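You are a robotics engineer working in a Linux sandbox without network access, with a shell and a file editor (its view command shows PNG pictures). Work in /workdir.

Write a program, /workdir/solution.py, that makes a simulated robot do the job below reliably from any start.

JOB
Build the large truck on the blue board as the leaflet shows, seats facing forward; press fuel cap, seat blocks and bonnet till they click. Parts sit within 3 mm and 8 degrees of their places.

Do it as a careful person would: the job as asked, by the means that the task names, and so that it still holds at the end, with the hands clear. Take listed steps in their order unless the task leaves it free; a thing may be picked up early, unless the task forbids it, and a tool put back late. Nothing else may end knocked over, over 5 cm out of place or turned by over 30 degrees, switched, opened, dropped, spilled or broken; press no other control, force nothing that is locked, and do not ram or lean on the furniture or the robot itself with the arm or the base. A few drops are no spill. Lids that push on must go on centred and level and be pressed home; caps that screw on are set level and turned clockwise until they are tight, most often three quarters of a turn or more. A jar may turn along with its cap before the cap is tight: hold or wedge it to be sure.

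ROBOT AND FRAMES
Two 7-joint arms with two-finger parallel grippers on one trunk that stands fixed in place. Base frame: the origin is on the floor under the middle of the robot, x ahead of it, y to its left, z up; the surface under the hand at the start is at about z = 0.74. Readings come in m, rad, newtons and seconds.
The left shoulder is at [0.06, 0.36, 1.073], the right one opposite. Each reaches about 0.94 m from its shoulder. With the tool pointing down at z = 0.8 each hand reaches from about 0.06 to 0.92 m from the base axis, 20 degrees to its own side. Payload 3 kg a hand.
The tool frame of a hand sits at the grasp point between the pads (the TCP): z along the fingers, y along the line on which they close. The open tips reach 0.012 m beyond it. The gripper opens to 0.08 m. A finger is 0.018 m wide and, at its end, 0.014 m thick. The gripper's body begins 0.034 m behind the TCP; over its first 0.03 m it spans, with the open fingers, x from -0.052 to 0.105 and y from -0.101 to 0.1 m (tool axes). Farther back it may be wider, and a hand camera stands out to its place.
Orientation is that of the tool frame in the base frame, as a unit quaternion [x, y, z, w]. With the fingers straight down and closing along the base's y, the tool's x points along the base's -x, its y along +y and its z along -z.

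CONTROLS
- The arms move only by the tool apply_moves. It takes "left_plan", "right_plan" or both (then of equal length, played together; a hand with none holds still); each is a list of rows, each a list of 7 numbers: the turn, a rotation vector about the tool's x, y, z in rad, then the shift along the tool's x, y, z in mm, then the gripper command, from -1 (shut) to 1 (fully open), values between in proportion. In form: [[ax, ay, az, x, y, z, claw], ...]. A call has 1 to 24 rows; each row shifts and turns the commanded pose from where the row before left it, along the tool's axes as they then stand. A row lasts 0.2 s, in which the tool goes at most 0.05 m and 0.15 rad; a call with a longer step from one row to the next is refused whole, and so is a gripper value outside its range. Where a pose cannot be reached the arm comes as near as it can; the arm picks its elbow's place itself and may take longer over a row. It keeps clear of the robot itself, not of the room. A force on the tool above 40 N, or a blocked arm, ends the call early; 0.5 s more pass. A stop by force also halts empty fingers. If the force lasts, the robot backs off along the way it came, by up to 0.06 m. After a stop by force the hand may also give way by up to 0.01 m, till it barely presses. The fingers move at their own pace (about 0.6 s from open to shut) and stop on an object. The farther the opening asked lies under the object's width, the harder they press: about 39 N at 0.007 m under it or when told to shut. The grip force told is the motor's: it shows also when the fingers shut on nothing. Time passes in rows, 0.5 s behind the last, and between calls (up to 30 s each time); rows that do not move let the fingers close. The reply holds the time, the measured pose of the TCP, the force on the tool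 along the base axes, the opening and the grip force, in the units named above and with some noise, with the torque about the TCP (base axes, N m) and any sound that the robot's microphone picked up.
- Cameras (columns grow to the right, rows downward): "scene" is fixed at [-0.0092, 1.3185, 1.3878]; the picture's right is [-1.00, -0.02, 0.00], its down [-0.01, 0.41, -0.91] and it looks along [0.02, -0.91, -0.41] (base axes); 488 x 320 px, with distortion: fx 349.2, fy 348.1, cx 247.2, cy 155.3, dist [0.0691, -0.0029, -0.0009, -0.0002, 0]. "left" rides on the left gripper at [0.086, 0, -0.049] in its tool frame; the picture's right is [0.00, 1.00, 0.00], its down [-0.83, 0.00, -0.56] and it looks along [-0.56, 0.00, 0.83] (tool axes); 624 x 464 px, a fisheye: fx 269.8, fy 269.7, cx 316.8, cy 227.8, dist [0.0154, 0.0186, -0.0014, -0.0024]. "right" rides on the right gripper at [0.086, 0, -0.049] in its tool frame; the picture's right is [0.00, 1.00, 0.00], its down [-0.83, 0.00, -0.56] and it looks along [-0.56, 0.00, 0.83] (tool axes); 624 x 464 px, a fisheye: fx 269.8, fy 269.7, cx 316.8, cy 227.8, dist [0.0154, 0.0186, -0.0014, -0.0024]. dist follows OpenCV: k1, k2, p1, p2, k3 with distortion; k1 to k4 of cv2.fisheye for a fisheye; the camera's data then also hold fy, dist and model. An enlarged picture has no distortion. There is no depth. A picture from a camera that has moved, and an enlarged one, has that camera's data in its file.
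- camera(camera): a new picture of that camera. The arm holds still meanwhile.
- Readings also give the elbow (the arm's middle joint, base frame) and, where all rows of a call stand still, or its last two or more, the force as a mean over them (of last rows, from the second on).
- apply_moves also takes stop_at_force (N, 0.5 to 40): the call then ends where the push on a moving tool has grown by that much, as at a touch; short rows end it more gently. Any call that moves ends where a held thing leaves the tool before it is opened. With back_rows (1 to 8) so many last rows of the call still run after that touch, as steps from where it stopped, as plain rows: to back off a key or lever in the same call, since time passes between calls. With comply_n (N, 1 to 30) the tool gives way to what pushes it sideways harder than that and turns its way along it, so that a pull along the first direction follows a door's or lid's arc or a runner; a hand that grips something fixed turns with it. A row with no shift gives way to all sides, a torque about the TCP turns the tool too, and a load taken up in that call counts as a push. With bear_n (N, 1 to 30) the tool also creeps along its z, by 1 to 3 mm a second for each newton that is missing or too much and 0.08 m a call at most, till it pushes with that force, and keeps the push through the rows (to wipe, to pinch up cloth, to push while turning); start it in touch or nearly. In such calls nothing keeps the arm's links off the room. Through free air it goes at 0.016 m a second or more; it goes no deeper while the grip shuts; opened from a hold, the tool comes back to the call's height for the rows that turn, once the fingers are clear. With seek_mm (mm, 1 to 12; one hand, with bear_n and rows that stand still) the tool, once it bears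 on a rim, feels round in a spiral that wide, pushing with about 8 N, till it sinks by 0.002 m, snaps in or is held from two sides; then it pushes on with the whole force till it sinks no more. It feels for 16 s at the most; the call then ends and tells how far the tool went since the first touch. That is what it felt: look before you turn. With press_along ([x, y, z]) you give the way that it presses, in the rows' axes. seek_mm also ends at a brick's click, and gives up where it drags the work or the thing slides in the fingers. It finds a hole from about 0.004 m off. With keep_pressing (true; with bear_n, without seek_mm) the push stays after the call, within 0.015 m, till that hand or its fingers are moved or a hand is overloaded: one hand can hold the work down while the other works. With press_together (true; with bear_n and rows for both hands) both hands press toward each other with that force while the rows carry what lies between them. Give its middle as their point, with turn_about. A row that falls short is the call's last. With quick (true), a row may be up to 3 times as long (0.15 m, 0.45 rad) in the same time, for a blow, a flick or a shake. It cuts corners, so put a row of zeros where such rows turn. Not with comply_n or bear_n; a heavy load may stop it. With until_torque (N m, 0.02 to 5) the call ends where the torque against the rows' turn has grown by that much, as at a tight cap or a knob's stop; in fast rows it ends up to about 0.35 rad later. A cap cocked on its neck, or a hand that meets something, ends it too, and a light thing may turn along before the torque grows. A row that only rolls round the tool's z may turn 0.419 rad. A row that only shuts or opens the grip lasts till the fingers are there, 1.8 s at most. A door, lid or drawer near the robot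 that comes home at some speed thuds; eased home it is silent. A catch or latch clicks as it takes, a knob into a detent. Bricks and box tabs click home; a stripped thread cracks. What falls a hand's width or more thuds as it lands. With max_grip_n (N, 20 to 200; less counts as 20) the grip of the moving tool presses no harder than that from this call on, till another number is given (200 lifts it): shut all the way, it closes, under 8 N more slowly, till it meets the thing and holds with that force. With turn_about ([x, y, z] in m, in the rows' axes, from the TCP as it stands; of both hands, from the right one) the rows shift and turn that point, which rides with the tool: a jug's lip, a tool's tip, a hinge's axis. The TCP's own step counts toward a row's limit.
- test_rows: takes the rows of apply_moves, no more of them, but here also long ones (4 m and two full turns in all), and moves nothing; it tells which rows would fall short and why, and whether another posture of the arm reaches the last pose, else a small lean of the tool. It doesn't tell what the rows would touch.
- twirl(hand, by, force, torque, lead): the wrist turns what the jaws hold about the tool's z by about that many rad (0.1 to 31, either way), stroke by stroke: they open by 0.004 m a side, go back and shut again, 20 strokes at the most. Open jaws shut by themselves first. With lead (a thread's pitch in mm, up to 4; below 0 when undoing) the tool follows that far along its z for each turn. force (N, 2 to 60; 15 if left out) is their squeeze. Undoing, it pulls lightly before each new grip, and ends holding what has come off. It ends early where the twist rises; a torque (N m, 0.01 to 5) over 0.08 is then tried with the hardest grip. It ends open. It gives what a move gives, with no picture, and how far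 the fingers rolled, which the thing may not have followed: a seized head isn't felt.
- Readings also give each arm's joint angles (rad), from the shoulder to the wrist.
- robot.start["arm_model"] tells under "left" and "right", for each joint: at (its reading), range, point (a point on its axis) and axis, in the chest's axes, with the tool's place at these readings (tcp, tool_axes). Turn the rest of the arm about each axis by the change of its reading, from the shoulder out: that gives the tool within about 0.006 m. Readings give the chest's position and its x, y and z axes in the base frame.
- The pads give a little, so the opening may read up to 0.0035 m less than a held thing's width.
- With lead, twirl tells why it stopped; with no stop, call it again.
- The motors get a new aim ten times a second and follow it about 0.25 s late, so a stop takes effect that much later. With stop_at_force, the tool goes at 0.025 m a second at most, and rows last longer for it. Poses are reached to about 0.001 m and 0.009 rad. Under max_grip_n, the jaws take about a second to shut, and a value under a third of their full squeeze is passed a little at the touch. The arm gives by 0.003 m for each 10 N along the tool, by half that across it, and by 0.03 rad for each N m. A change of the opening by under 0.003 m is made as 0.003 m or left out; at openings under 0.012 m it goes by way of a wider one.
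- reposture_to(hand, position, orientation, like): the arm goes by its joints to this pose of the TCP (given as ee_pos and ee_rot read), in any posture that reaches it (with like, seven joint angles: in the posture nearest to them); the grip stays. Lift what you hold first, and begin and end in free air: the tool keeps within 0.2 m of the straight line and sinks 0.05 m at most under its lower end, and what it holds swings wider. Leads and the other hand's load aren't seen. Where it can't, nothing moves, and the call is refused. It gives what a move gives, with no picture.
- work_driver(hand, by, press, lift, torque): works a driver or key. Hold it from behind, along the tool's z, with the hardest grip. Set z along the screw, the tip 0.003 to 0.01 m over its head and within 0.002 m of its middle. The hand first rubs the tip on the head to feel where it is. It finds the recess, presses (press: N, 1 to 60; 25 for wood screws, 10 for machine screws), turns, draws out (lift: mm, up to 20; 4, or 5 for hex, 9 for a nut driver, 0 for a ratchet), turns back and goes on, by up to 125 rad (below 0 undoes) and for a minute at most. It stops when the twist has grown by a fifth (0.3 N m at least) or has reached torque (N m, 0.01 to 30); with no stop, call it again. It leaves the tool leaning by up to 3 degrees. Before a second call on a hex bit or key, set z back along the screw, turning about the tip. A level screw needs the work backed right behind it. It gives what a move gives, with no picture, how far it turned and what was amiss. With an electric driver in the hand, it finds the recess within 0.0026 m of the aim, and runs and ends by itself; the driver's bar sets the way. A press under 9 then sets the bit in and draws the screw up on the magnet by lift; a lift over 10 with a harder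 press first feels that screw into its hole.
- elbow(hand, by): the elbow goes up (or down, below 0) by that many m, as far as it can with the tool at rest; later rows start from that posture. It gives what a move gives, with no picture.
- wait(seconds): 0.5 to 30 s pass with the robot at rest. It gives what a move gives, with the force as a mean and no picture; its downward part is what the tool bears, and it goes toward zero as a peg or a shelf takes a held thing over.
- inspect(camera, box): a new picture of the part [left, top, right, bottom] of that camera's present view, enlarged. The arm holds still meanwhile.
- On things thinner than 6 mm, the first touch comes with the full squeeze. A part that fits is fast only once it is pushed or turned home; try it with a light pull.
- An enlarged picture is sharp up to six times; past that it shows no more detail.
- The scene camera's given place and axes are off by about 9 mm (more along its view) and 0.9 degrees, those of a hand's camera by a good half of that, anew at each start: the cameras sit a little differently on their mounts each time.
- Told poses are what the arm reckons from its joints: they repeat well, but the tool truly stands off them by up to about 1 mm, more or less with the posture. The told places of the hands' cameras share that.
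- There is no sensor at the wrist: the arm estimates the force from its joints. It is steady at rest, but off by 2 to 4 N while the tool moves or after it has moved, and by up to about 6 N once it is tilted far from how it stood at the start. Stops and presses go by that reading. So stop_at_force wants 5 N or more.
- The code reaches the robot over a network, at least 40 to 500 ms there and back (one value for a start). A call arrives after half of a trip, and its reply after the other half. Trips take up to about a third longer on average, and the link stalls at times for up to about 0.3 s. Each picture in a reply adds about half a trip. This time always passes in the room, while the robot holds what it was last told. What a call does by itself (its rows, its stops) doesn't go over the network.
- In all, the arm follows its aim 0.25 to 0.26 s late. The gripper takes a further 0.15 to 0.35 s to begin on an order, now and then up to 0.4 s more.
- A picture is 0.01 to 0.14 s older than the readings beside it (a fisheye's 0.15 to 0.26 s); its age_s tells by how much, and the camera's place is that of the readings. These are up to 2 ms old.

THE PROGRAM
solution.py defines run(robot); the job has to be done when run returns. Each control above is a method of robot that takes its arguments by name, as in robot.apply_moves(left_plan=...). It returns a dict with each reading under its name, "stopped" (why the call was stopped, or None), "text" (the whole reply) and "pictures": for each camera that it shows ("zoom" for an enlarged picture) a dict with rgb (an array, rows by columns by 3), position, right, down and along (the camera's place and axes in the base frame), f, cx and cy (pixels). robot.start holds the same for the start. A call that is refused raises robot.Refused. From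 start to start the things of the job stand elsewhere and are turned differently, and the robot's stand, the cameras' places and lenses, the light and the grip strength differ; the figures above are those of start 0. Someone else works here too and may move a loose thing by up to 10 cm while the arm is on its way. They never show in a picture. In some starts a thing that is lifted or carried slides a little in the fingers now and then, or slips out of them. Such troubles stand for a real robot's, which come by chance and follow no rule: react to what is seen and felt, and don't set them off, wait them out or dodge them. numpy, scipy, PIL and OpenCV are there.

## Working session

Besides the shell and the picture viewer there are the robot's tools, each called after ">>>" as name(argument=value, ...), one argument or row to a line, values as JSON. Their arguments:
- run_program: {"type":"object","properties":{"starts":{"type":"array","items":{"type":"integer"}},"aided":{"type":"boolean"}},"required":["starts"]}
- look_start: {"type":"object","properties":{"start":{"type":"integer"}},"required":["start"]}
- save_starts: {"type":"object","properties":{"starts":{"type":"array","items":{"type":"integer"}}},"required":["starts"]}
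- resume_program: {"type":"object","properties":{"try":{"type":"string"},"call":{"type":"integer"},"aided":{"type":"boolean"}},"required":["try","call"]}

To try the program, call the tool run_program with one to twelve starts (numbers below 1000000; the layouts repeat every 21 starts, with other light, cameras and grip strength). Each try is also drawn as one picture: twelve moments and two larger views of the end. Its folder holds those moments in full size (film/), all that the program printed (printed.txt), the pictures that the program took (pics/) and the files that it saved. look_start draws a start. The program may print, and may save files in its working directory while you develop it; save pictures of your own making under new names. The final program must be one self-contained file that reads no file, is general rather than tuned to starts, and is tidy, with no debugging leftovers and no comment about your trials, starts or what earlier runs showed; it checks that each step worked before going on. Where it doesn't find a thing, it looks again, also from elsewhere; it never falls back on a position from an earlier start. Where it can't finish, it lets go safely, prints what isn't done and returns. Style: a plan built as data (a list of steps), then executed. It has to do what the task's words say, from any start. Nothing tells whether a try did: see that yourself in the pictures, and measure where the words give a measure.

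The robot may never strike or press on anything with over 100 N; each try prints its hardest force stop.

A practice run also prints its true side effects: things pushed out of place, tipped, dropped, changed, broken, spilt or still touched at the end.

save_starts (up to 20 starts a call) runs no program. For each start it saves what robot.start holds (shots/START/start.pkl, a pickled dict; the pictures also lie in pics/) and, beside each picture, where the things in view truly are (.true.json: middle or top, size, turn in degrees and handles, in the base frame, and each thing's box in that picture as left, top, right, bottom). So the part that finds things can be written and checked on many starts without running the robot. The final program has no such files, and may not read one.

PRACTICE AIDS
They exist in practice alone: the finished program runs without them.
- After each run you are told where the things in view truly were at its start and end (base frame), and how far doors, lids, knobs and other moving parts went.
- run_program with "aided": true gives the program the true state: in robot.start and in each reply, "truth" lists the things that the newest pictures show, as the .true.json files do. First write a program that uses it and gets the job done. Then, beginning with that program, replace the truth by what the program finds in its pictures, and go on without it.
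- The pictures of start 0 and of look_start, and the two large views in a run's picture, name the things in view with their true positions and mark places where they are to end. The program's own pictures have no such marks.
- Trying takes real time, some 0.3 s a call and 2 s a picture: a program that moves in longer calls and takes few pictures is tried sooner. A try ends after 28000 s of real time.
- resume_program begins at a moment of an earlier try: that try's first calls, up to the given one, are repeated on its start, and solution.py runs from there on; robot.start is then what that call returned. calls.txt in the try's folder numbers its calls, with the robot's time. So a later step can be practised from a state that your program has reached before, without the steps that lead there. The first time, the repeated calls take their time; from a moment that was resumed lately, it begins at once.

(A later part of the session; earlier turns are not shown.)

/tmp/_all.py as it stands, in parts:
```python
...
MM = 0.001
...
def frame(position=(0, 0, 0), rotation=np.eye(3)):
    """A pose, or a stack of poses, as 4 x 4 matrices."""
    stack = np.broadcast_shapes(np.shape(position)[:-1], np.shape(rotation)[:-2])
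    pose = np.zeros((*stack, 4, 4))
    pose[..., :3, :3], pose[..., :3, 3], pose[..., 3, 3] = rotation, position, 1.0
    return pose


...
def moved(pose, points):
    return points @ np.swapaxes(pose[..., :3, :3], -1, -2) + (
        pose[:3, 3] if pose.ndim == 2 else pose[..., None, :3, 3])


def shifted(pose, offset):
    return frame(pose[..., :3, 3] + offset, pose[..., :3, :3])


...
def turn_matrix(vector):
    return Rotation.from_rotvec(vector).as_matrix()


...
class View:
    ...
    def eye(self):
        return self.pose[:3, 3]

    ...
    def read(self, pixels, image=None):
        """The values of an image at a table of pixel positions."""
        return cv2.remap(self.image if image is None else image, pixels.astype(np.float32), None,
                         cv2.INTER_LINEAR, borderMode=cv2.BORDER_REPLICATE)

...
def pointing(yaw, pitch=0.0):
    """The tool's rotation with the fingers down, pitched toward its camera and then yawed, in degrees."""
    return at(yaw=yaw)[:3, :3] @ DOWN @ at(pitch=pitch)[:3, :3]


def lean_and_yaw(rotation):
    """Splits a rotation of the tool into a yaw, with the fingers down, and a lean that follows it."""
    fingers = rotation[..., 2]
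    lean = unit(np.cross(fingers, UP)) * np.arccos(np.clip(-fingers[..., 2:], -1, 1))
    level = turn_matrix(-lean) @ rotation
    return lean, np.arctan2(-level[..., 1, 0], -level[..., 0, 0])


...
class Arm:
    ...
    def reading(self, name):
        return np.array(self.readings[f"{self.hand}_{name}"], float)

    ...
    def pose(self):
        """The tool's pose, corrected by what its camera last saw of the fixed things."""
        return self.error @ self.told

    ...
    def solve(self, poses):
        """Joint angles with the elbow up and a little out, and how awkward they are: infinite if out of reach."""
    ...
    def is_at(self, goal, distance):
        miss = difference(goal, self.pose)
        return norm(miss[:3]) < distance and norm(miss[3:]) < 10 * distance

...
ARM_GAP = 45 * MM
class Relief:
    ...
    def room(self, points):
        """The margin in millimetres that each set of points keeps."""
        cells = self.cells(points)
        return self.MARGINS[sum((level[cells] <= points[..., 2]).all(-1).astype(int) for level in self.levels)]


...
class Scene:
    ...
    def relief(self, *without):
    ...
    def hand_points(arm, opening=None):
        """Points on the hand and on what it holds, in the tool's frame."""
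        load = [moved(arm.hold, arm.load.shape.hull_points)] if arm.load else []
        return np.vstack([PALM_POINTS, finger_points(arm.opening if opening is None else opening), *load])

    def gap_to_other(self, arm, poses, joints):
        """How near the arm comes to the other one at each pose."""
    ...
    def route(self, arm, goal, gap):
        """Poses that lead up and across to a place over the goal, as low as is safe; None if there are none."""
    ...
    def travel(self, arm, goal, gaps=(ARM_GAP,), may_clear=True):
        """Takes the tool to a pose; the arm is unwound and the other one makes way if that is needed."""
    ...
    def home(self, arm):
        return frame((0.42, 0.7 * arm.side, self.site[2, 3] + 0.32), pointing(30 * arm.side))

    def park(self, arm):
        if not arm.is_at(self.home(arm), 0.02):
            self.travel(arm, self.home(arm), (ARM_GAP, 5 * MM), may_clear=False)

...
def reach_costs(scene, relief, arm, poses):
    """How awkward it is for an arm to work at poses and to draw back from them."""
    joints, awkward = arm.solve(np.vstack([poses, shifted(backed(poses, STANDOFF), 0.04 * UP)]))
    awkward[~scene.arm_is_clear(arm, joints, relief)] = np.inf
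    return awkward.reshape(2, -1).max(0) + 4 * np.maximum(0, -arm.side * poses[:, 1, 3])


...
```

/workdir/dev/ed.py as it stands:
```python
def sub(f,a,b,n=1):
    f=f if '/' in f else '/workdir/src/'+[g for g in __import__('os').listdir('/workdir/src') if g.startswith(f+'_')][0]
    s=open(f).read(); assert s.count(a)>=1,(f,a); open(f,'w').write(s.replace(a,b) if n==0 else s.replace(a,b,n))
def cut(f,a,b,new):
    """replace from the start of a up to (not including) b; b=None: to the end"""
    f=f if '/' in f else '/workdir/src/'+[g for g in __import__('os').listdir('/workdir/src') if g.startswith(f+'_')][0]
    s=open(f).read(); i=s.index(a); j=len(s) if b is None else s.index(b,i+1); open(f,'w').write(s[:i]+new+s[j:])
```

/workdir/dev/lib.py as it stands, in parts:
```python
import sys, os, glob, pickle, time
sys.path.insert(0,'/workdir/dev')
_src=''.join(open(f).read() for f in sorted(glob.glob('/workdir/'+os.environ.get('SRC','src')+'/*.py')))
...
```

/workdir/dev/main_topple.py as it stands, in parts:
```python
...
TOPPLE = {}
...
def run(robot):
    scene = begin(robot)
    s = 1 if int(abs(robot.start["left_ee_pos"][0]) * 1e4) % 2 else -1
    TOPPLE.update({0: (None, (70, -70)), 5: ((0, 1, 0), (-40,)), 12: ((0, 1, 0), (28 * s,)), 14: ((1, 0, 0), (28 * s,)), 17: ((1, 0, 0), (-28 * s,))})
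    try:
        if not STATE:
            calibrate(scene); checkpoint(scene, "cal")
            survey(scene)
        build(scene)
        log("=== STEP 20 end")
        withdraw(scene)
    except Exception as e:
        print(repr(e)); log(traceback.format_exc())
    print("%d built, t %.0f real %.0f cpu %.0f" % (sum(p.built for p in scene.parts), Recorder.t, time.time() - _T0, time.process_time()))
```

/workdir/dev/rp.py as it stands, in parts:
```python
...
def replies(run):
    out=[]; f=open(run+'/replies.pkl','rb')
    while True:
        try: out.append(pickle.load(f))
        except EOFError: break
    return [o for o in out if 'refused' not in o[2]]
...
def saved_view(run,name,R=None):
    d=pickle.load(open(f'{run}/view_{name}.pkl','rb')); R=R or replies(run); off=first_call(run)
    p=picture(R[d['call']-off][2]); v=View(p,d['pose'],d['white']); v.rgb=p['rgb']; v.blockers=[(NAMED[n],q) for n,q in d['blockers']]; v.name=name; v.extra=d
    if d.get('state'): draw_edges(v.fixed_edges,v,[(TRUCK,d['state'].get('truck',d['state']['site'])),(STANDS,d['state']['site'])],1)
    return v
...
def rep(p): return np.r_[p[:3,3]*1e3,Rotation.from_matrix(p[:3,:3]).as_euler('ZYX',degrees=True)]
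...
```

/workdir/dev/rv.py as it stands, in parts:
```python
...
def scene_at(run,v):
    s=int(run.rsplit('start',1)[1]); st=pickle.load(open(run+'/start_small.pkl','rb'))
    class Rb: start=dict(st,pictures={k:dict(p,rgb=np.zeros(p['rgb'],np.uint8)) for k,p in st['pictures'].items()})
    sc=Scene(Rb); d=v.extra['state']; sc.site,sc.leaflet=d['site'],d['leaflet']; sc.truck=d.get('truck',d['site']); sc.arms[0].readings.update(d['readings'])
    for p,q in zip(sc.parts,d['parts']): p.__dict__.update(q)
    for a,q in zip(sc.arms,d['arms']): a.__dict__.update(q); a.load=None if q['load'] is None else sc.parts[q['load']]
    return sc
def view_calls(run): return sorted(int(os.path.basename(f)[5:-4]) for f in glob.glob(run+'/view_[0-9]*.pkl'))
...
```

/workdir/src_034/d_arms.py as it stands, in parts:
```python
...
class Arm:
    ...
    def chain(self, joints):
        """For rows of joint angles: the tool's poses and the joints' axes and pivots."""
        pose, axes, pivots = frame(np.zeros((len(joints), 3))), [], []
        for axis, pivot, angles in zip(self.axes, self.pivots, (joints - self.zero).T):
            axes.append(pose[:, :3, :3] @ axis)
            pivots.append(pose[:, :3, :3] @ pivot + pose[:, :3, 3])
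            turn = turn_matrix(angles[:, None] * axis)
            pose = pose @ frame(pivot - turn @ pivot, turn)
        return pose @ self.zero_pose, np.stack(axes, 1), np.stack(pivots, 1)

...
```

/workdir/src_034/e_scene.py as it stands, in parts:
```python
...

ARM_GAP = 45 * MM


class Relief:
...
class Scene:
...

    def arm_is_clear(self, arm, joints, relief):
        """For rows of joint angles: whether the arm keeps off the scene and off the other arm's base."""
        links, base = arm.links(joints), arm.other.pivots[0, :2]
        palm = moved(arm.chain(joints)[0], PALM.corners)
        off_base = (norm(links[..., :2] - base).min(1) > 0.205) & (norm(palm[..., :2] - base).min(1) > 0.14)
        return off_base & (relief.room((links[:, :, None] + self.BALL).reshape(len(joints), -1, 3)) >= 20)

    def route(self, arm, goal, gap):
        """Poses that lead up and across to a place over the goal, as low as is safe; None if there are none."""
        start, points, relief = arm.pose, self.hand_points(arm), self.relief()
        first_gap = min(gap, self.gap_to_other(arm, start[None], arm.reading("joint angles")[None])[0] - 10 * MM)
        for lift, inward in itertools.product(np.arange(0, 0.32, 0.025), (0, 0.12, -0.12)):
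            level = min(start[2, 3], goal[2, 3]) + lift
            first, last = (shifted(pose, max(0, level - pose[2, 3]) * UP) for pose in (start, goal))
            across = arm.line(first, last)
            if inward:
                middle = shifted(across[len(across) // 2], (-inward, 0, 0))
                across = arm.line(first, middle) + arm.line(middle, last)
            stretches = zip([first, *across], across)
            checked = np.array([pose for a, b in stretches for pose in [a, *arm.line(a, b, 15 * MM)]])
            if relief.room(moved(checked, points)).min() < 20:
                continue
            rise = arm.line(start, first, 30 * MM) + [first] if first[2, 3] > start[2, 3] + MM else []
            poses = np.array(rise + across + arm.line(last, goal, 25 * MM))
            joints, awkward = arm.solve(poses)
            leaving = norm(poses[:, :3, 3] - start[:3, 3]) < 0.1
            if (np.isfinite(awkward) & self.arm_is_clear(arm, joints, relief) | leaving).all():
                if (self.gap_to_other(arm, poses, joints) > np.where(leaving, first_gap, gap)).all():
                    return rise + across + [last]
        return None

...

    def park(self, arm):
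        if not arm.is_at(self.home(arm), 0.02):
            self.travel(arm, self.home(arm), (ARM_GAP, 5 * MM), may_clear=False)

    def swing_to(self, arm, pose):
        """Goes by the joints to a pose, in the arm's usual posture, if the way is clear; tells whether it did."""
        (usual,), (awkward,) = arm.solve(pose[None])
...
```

```bash
cd /workdir; export OMP_NUM_THREADS=1 OPENBLAS_NUM_THREADS=1; cp -r src /tmp/src_before_escape; python3 - <<'E'
import sys; sys.path.insert(0,'/workdir/dev')
from ed import *
sub('e','''    def arm_is_clear(self, arm, joints, relief):''','''    def present_gap(self, arm):
        return self.gap_to_other(arm, arm.pose[None], arm.reading("joint angles")[None])[0]

    def arm_is_clear(self, arm, joints, relief):''')
sub('e','''        first_gap = min(gap, self.gap_to_other(arm, start[None], arm.reading("joint angles")[None])[0] - 10 * MM)
        for lift, inward in itertools.product(np.arange(0, 0.32, 0.025), (0, 0.12, -0.12)):
''','''        first_gap, steep = min(gap, self.present_gap(arm) - 10 * MM), max(start[2, 2], goal[2, 2]) < -0.7
        for lift, (inward, upright) in itertools.product(np.arange(0, 0.32, 0.025), DETOURS[:3 if steep else None]):
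''')
sub('e','''            if inward:
                middle = shifted(across[len(across) // 2], (-inward, 0, 0))
''','''            if inward or upright:
                middle = shifted(across[len(across) // 2], (-inward, 0, 0))
                middle[:3, :3] = turn_matrix(-upright * lean_and_yaw(middle[:3, :3])[0]) @ middle[:3, :3]
''')
sub('e','''ARM_GAP = 45 * MM
''','''ARM_GAP = 45 * MM
DETOURS = [(0, False), (0.12, False), (-0.12, False), (0, True), (-0.12, True)]
''')
sub('e','''    def park(self, arm):
        if not arm.is_at(self.home(arm), 0.02):
            self.travel(arm, self.home(arm), (ARM_GAP, 5 * MM), may_clear=False)
''','''    def park(self, arm):
        """Takes an arm out of the way; where the two are entangled, by any way that brings them no nearer."""
        if not arm.is_at(self.home(arm), 0.02):
            gaps = ARM_GAP, 5 * MM, min(0, self.present_gap(arm) - 15 * MM)
            self.travel(arm, self.home(arm), gaps, may_clear=False)
''')
E
cat > /tmp/d5.py <<'E'
import sys; sys.path.insert(0,'/workdir/dev')
from rv import *
import warnings, time; warnings.filterwarnings("ignore","Gimbal")
for run,call in (('runs/038_start17',111),('runs/038_start889',160)):
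    R=replies(run); C=[c for c in view_calls(run) if c<=call]; v=saved_view(run,C[-1],R); sc=scene_at(run,v); sc.arms[0].readings.update(R[call][2])
    for a in sc.arms: a.load=a.hold=None
    print(run)
    for a in sc.arms:
        g=sc.gap_to_other(a,a.pose[None],a.reading('joint angles')[None])[0]
        print(a.hand,[None if (r:=sc.route(a,sc.home(a),gap)) is None else len(r) for gap in (ARM_GAP,5*MM,min(0,g-15*MM))])
run,call='runs/038_start17',111
R=replies(run); C=[c for c in view_calls(run) if c<=call]; v=saved_view(run,C[-1],R); sc=scene_at(run,v); sc.arms[0].readings.update(R[call][2])
for a in sc.arms: a.load=a.hold=None
rng=np.random.default_rng(0); relief=sc.relief(); arm=sc.arms[0]
N=600
pos=moved(sc.site,np.c_[rng.uniform(-.4,.4,N),rng.uniform(-.17,.1,N),rng.uniform(.04,.2,N)])
ang=rng.uniform(0,2*np.pi,N); lean=np.radians(rng.uniform(0,85,N))
Rm=turn_matrix(lean[:,None]*np.c_[np.cos(ang),np.sin(ang),0*ang])@np.array([pointing(y) for y in rng.uniform(0,360,N)])
P=frame(pos,Rm); c=reach_costs(sc,relief,arm,P); ok=np.flatnonzero((c<5)&(relief.room(moved(P,sc.hand_points(arm)))>=8))[:80]
J=arm.solve(P)[0]; bad=[]; back=[]
homeJ=arm.solve(sc.home(arm)[None])[0][0]
def put(pose,j):
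    arm.error=np.eye(4); arm.readings.update({'left_ee_pos':pose[:3,3],'left_ee_rot':Rotation.from_matrix(pose[:3,:3]).as_quat(),'left_joint angles':j})
for k in ok:
    put(P[k],J[k])
    if sc.route(arm,sc.home(arm),ARM_GAP) is None: bad.append(k); print('stuck',rep(P[k]).round(),np.degrees(lean[k]).round(),c[k].round(1))
    put(sc.home(arm),homeJ)
    if sc.route(arm,P[k],ARM_GAP) is None: back.append(k)
print(len(ok),len(bad),len(back))
E
python3 /tmp/d5.py; echo OLD; SRC=src_034 python3 /tmp/d5.py
```

```text
runs/038_start17
left [38, 38, 38]
right [2, 2, 2]
runs/038_start889
left [None, None, 19]
right [None, None, 18]
80 0 0
OLD
runs/038_start17
left [None, None, None]
right [2, 2, 2]
runs/038_start889
left [None, None, 19]
right [None, None, 18]
80 0 0
```

```bash
cd /workdir; export OMP_NUM_THREADS=1 OPENBLAS_NUM_THREADS=1; python3 - <<'E'
p='dev/main_topple.py'; s=open(p).read()
s=s.replace('    TOPPLE.update(','    if "truth" in robot.start: TOPPLE.update(')
open(p,'w').write(s)
E
python3 dev/build.py dev/main_topple.py
```

```text
2749 lines
```

>>> run_program(
  starts=[889,17,3,9],
  aided=true,
)

```text
start 889: the program ran to its end; ended at 2689 s after 1143 calls; force stops 1, the hardest at 54 N; side effects: none; picture: runs/039_start889/film.png
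truly, at the start (base frame, m): black dashboard middle [0.588, 0.142, 0.772], turned -172.0 degrees; green truck seat middle [0.364, -0.139, 0.76], turned -71.0 degrees; green truck seat middle [0.383, 0.262, 0.768], turned -106.0 degrees; green truck seat middle [0.273, -0.184, 0.765], turned 69.0 degrees; green truck seat middle [0.417, -0.279, 0.767], turned 15.0 degrees; grey engine block middle [0.608, -0.36, 0.752], turned 96.0 degrees; truck windscreen middle [0.355, 0.297, 0.773], turned -90.0 degrees; cab back panel middle [0.355, 0.209, 0.774], turned -90.0 degrees; cab door panel middle [0.55, 0.27, 0.781], turned -90.0 degrees; cab door panel middle [0.55, 0.16, 0.781], turned -90.0 degrees; cab door panel middle [0.485, 0.27, 0.781], turned -90.0 degrees; cab door panel middle [0.485, 0.16, 0.781], turned -90.0 degrees; cab roof middle [0.346, -0.468, 0.756], turned -73.0 degrees; large spare tyre middle [0.557, -0.451, 0.755], turned 110.0 degrees; red fuel cap middle [0.251, -0.323, 0.747], turned -137.0 degrees; slotted seat block middle [0.381, -0.347, 0.754], turned -179.0 degrees
truly, at the end (base frame, m): black dashboard middle [0.466, -0.129, 0.804], turned -90.0 degrees; green truck seat middle [0.494, -0.095, 0.813], turned -89.0 degrees; green truck seat middle [0.494, -0.047, 0.813], turned -90.0 degrees; green truck seat middle [0.437, -0.047, 0.813], turned -89.0 degrees; green truck seat middle [0.438, -0.095, 0.813], turned -90.0 degrees; grey engine block middle [0.466, -0.191, 0.8], turned 90.0 degrees; truck windscreen middle [0.466, -0.146, 0.822], turned -90.0 degrees; cab back panel middle [0.466, -0.024, 0.822], turned -90.0 degrees; cab door panel middle [0.408, -0.057, 0.813], turned 90.0 degrees; cab door panel middle [0.408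, -0.113, 0.813], turned -90.0 degrees; cab door panel middle [0.523, -0.057, 0.813], turned -90.0 degrees; cab door panel middle [0.523, -0.113, 0.813], turned -90.0 degrees; cab roof middle [0.465, -0.085, 0.856], turned -90.0 degrees; large spare tyre middle [0.465, 0.022, 0.809], turned -172.0 degrees; red fuel cap middle [0.414, 0.003, 0.818], turned 176.0 degrees; slotted seat block middle [0.494, -0.095, 0.786], turned 90.0 degrees
fuel cap: toppled
seat block: the left hand did not get hold of the seat block
dashboard: toppled
seat: the seat was not where it had been
engine: the right hand was stopped: stopped in row 7 (right hand): the held thing left the tool; the commanded pose is now the measured one
back panel: toppled
door: toppled
door: the left hand was stopped: stopped in row 9 (left hand): the held thing left the tool; the commanded pose is now the measured one
door: the door was not where it had been
door: toppled
20 built, t 2688 real 3074 cpu 666

start 17: the program ran to its end; ended at 2843 s after 1226 calls; force stops 0; side effects: none; picture: runs/039_start17/film.png
truly, at the start (base frame, m): black dashboard middle [0.405, 0.197, 0.772], turned -90.0 degrees; green truck seat middle [0.405, 0.145, 0.76], turned 3.0 degrees; green truck seat middle [0.53, -0.239, 0.76], turned -23.0 degrees; green truck seat middle [0.67, 0.092, 0.755], turned 149.0 degrees; green truck seat middle [0.394, 0.041, 0.772], turned 3.0 degrees; grey engine block middle [0.626, -0.467, 0.754], turned -117.0 degrees; truck windscreen middle [0.405, 0.346, 0.774], turned -90.0 degrees; cab back panel middle [0.405, 0.259, 0.774], turned -90.0 degrees; cab door panel middle [0.6, 0.32, 0.781], turned -90.0 degrees; cab door panel middle [0.6, 0.21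, 0.781], turned -90.0 degrees; cab door panel middle [0.535, 0.32, 0.781], turned -90.0 degrees; cab door panel middle [0.535, 0.21, 0.781], turned -90.0 degrees; cab roof middle [0.402, -0.373, 0.756], turned -90.0 degrees; large spare tyre middle [0.63, -0.338, 0.755], turned -133.0 degrees; red fuel cap middle [0.32, -0.096, 0.752], turned 121.0 degrees; slotted seat block middle [0.529, -0.304, 0.754], turned 88.0 degrees
truly, at the end (base frame, m): black dashboard middle [0.515, -0.079, 0.804], turned -90.0 degrees; green truck seat middle [0.488, 0.003, 0.813], turned -90.0 degrees; green truck seat middle [0.544, -0.045, 0.813], turned -90.0 degrees; green truck seat middle [0.488, -0.044, 0.813], turned -90.0 degrees; green truck seat middle [0.544, 0.003, 0.813], turned -90.0 degrees; grey engine block middle [0.516, -0.14, 0.8], turned -90.0 degrees; truck windscreen middle [0.516, -0.096, 0.822], turned -90.0 degrees; cab back panel middle [0.516, 0.027, 0.822], turned -90.0 degrees; cab door panel middle [0.573, -0.007, 0.813], turned -90.0 degrees; cab door panel middle [0.459, -0.006, 0.813], turned -91.0 degrees; cab door panel middle [0.458, -0.062, 0.813], turned 90.0 degrees; cab door panel middle [0.573, -0.063, 0.813], turned -90.0 degrees; cab roof middle [0.517, -0.034, 0.856], turned 89.0 degrees; large spare tyre middle [0.516, 0.073, 0.809], turned -3.0 degrees; red fuel cap middle [0.465, 0.054, 0.818], turned -64.0 degrees; slotted seat block middle [0.544, 0.003, 0.786], turned 90.0 degrees
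fuel cap: toppled
dashboard: toppled
dashboard: the dashboard slid in the fingers
dashboard: the dashboard was not where it had been
dashboard: the dashboard slid in the fingers
dashboard: the dashboard was not where it had been
dashboard: the dashboard slid in the fingers
back panel: toppled
back panel: the back panel was not where it had been
door: toppled
door: toppled
20 built, t 2843 real 3272 cpu 726

start 3: the program ran to its end; ended at 2262 s after 1004 calls; force stops 0; side effects: none; picture: runs/039_start3/film.png
truly, at the start (base frame, m): black dashboard middle [0.433, 0.506, 0.77], turned -136.0 degrees; green truck seat middle [0.346, 0.246, 0.768], turned 105.0 degrees; green truck seat middle [0.51, 0.247, 0.76], turned 13.0 degrees; green truck seat middle [0.522, 0.174, 0.76], turned 105.0 degrees; green truck seat middle [0.268, 0.048, 0.773], turned -143.0 degrees; grey engine block middle [0.426, -0.184, 0.754], turned 11.0 degrees; truck windscreen middle [0.305, 0.446, 0.774], turned -90.0 degrees; cab back panel middle [0.305, 0.359, 0.774], turned -90.0 degrees; cab door panel middle [0.5, 0.42, 0.781], turned -90.0 degrees; cab door panel middle [0.5, 0.31, 0.781], turned -90.0 degrees; cab door panel middle [0.435, 0.42, 0.781], turned -90.0 degrees; cab door panel middle [0.435, 0.31, 0.781], turned -90.0 degrees; cab roof middle [0.302, -0.273, 0.756], turned -90.0 degrees; large spare tyre middle [0.432, -0.368, 0.755], turned -2.0 degrees; red fuel cap middle [0.231, 0.161, 0.752], turned 79.0 degrees; slotted seat block middle [0.449, -0.288, 0.754], turned 162.0 degrees
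truly, at the end (base frame, m): black dashboard middle [0.415, 0.021, 0.804], turned -90.0 degrees; green truck seat middle [0.387, 0.103, 0.813], turned -90.0 degrees; green truck seat middle [0.443, 0.054, 0.813], turned -89.0 degrees; green truck seat middle [0.387, 0.055, 0.813], turned -90.0 degrees; green truck seat middle [0.443, 0.102, 0.813], turned -90.0 degrees; grey engine block middle [0.415, -0.041, 0.8], turned -90.0 degrees; truck windscreen middle [0.415, 0.004, 0.822], turned -90.0 degrees; cab back panel middle [0.415, 0.126, 0.822], turned -90.0 degrees; cab door panel middle [0.357, 0.037, 0.813], turned -90.0 degrees; cab door panel middle [0.357, 0.092, 0.813], turned 90.0 degrees; cab door panel middle [0.472, 0.092, 0.813], turned 90.0 degrees; cab door panel middle [0.473, 0.037, 0.813], turned -90.0 degrees; cab roof middle [0.415, 0.065, 0.856], turned -90.0 degrees; large spare tyre middle [0.415, 0.172, 0.809], turned -171.0 degrees; red fuel cap middle [0.364, 0.153, 0.818], turned 96.0 degrees; slotted seat block middle [0.387, 0.055, 0.786], turned 90.0 degrees
fuel cap: toppled
dashboard: the dashboard was not where it had been
dashboard: toppled
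back panel: toppled
door: toppled
door: toppled
door: there is no way to grasp the door
spare tyre: the right hand has no clear way
20 built, t 2262 real 2639 cpu 554

start 9: the program ran to its end; ended at 2809 s after 1058 calls; force stops 0; side effects: none; picture: runs/039_start9/film.png
truly, at the start (base frame, m): black dashboard middle [0.332, 0.264, 0.772], turned 100.0 degrees; green truck seat middle [0.467, 0.267, 0.765], turned 9.0 degrees; green truck seat middle [0.609, 0.203, 0.764], turned -75.0 degrees; green truck seat middle [0.482, -0.178, 0.76], turned -147.0 degrees; green truck seat middle [0.308, 0.041, 0.759], turned 180.0 degrees; grey engine block middle [0.532, -0.208, 0.754], turned -24.0 degrees; truck windscreen middle [0.405, 0.396, 0.774], turned -90.0 degrees; cab back panel middle [0.405, 0.309, 0.774], turned -90.0 degrees; cab door panel middle [0.6, 0.37, 0.781], turned -90.0 degrees; cab door panel middle [0.6, 0.26, 0.781], turned -90.0 degrees; cab door panel middle [0.535, 0.37, 0.781], turned -90.0 degrees; cab door panel middle [0.535, 0.26, 0.781], turned -90.0 degrees; cab roof middle [0.402, -0.323, 0.756], turned -90.0 degrees; large spare tyre middle [0.516, -0.363, 0.755], turned 178.0 degrees; red fuel cap middle [0.4, 0.057, 0.752], turned 38.0 degrees; slotted seat block middle [0.578, -0.312, 0.754], turned -119.0 degrees
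truly, at the end (base frame, m): black dashboard middle [0.516, -0.03, 0.804], turned -90.0 degrees; green truck seat middle [0.543, 0.053, 0.813], turned -90.0 degrees; green truck seat middle [0.487, 0.053, 0.813], turned -90.0 degrees; green truck seat middle [0.544, 0.005, 0.813], turned -90.0 degrees; green truck seat middle [0.488, 0.004, 0.813], turned -90.0 degrees; grey engine block middle [0.516, -0.092, 0.8], turned -90.0 degrees; truck windscreen middle [0.516, -0.047, 0.822], turned -90.0 degrees; cab back panel middle [0.515, 0.076, 0.822], turned -90.0 degrees; cab door panel middle [0.573, 0.043, 0.813], turned 90.0 degrees; cab door panel middle [0.458, 0.042, 0.813], turned -90.0 degrees; cab door panel middle [0.591, 0.147, 0.768], turned 3.0 degrees; cab door panel middle [0.573, -0.013, 0.813], turned -90.0 degrees; cab roof middle [0.402, -0.323, 0.756], turned -90.0 degrees; large spare tyre middle [0.516, -0.363, 0.755], turned 178.0 degrees; red fuel cap middle [0.464, 0.102, 0.818], turned -42.0 degrees; slotted seat block middle [0.543, 0.053, 0.786], turned -90.0 degrees
fuel cap: toppled
dashboard: toppled
back panel: toppled
door: the left hand was stopped: stopped in row 9 (left hand): the held thing left the tool; the commanded pose is now the measured one
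door: the door was not where it had been
door: the door was not where it had been
door: the door was not where it had been
door: no door is to be seen
door: no door is to be seen
door: no door is to be seen
door: no door is to be seen
door: no door is to be seen
door: no door is to be seen
door: no door is to be seen
door: no door is to be seen
door: no door is to be seen
17 built, t 2809 real 3084 cpu 709
```

```bash
cd /workdir; cat dev/lg.sh; grep -n "STEP\|Trouble\|TOPPLE" runs/039_start9/log.txt | tail -40; ls runs/039_start9 | head -30
```

```text
#!/bin/bash
# lg.sh RUN from-regex to-regex [grep pattern]
sed -n "/$2/,/$3/p" runs/$1/log.txt | grep -E "${4:-STEP|move|closed|pass|line up|height|CHECK|reply|rouble|wound|unwind|aside|observer}" | grep -vE "reply.*\[.stopped in row [0-9]+ \((left|right) hand\): the force on the tool changed" | sed -E 's/\[ +/[/g; s/ +/ /g; s/ [0-9]+s\]/]/; s/., .stopped in row [0-9]+ \((left|right) hand\): the force on the tool changed.*//; s/the (left|right) tool went since the first touch/went/; s/stopped in row [0-9]+ \((left|right) hand\)//; s/\. / /g; s/([0-9]\.[0-9])[0-9]+ /\1 /g; s/array//g' | uniq | cut -c1-${W:-150}
104:[148 427s] swing <run_path>.Trouble: the robot refused: it found no way there; nothing moved
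122:[165 473s] === STEP 2 seat block
158:[212 599s] === STEP 3 seat block
184:[241 672s] === STEP 4 seat block
195:[257 718s] no vantage 1 <run_path>.Trouble: no camera gets a view of the place
218:[282 778s] === STEP 5 dashboard
229:[302 838s] TOPPLE dashboard [ 297.34   71.42    8.82 -125.26  -39.47    0.26]
230:[304 842s] Trouble toppled 
286:[377 1008s] === STEP 6 seat
320:[420 1122s] === STEP 7 seat
353:[462 1231s] === STEP 8 seat
386:[501 1324s] === STEP 9 seat
406:[538 1430s] no vantage 1 <run_path>.Trouble: no camera gets a view of the place
424:[551 1451s] === STEP 10 engine
464:[598 1556s] === STEP 11 bonnet
475:[613 1597s] no vantage 1 <run_path>.Trouble: no camera gets a view of the place
502:[633 1641s] === STEP 12 back panel
509:[650 1689s] TOPPLE back panel [276.74  95.99   5.9  164.9   27.74  -0.13]
510:[652 1693s] Trouble toppled 
562:[709 1847s] === STEP 13 windscreen
569:[721 1886s] no vantage 1 <run_path>.Trouble: no camera gets a view of the place
587:[734 1910s] === STEP 14 door
595:[748 1956s] Trouble the left hand was stopped: stopped in row 9 (left hand): the held thing left the tool; the commanded pose is now the measured one 
625:[776 2034s] no vantage 1 <run_path>.Trouble: no camera gets a view of the place
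647:[792 2064s] === STEP 15 door
675:[820 2120s] === STEP 16 door
703:[851 2184s] === STEP 17 door
706:[853 2188s] Trouble the door was not where it had been 
738:[870 2254s] Trouble the door was not where it had been 
777:[892 2324s] Trouble the door was not where it had been 
837:[962 2502s] Trouble no door is to be seen 
892:[1026 2672s] Trouble no door is to be seen 
917:[1030 2690s] Trouble no door is to be seen 
942:[1034 2707s] Trouble no door is to be seen 
967:[1038 2723s] Trouble no door is to be seen 
992:[1042 2740s] Trouble no door is to be seen 
1017:[1046 2757s] Trouble no door is to be seen 
1042:[1050 2773s] Trouble no door is to be seen 
1067:[1054 2790s] Trouble no door is to be seen 
1068:[1054 2790s] === STEP 20 end
calls.txt
cp_cal.pkl
cp_s0.pkl
cp_s1.pkl
cp_s10.pkl
cp_s11.pkl
cp_s12.pkl
cp_s13.pkl
cp_s14.pkl
cp_s15.pkl
cp_s16.pkl
cp_s17.pkl
cp_s2.pkl
cp_s3.pkl
cp_s4.pkl
cp_s5.pkl
cp_s6.pkl
cp_s7.pkl
cp_s8.pkl
cp_s9.pkl
film
film.png
log.txt
pics
printed.txt
replies.pkl
solution.py
start_small.pkl
view_1003.pkl
view_1005.pkl
```

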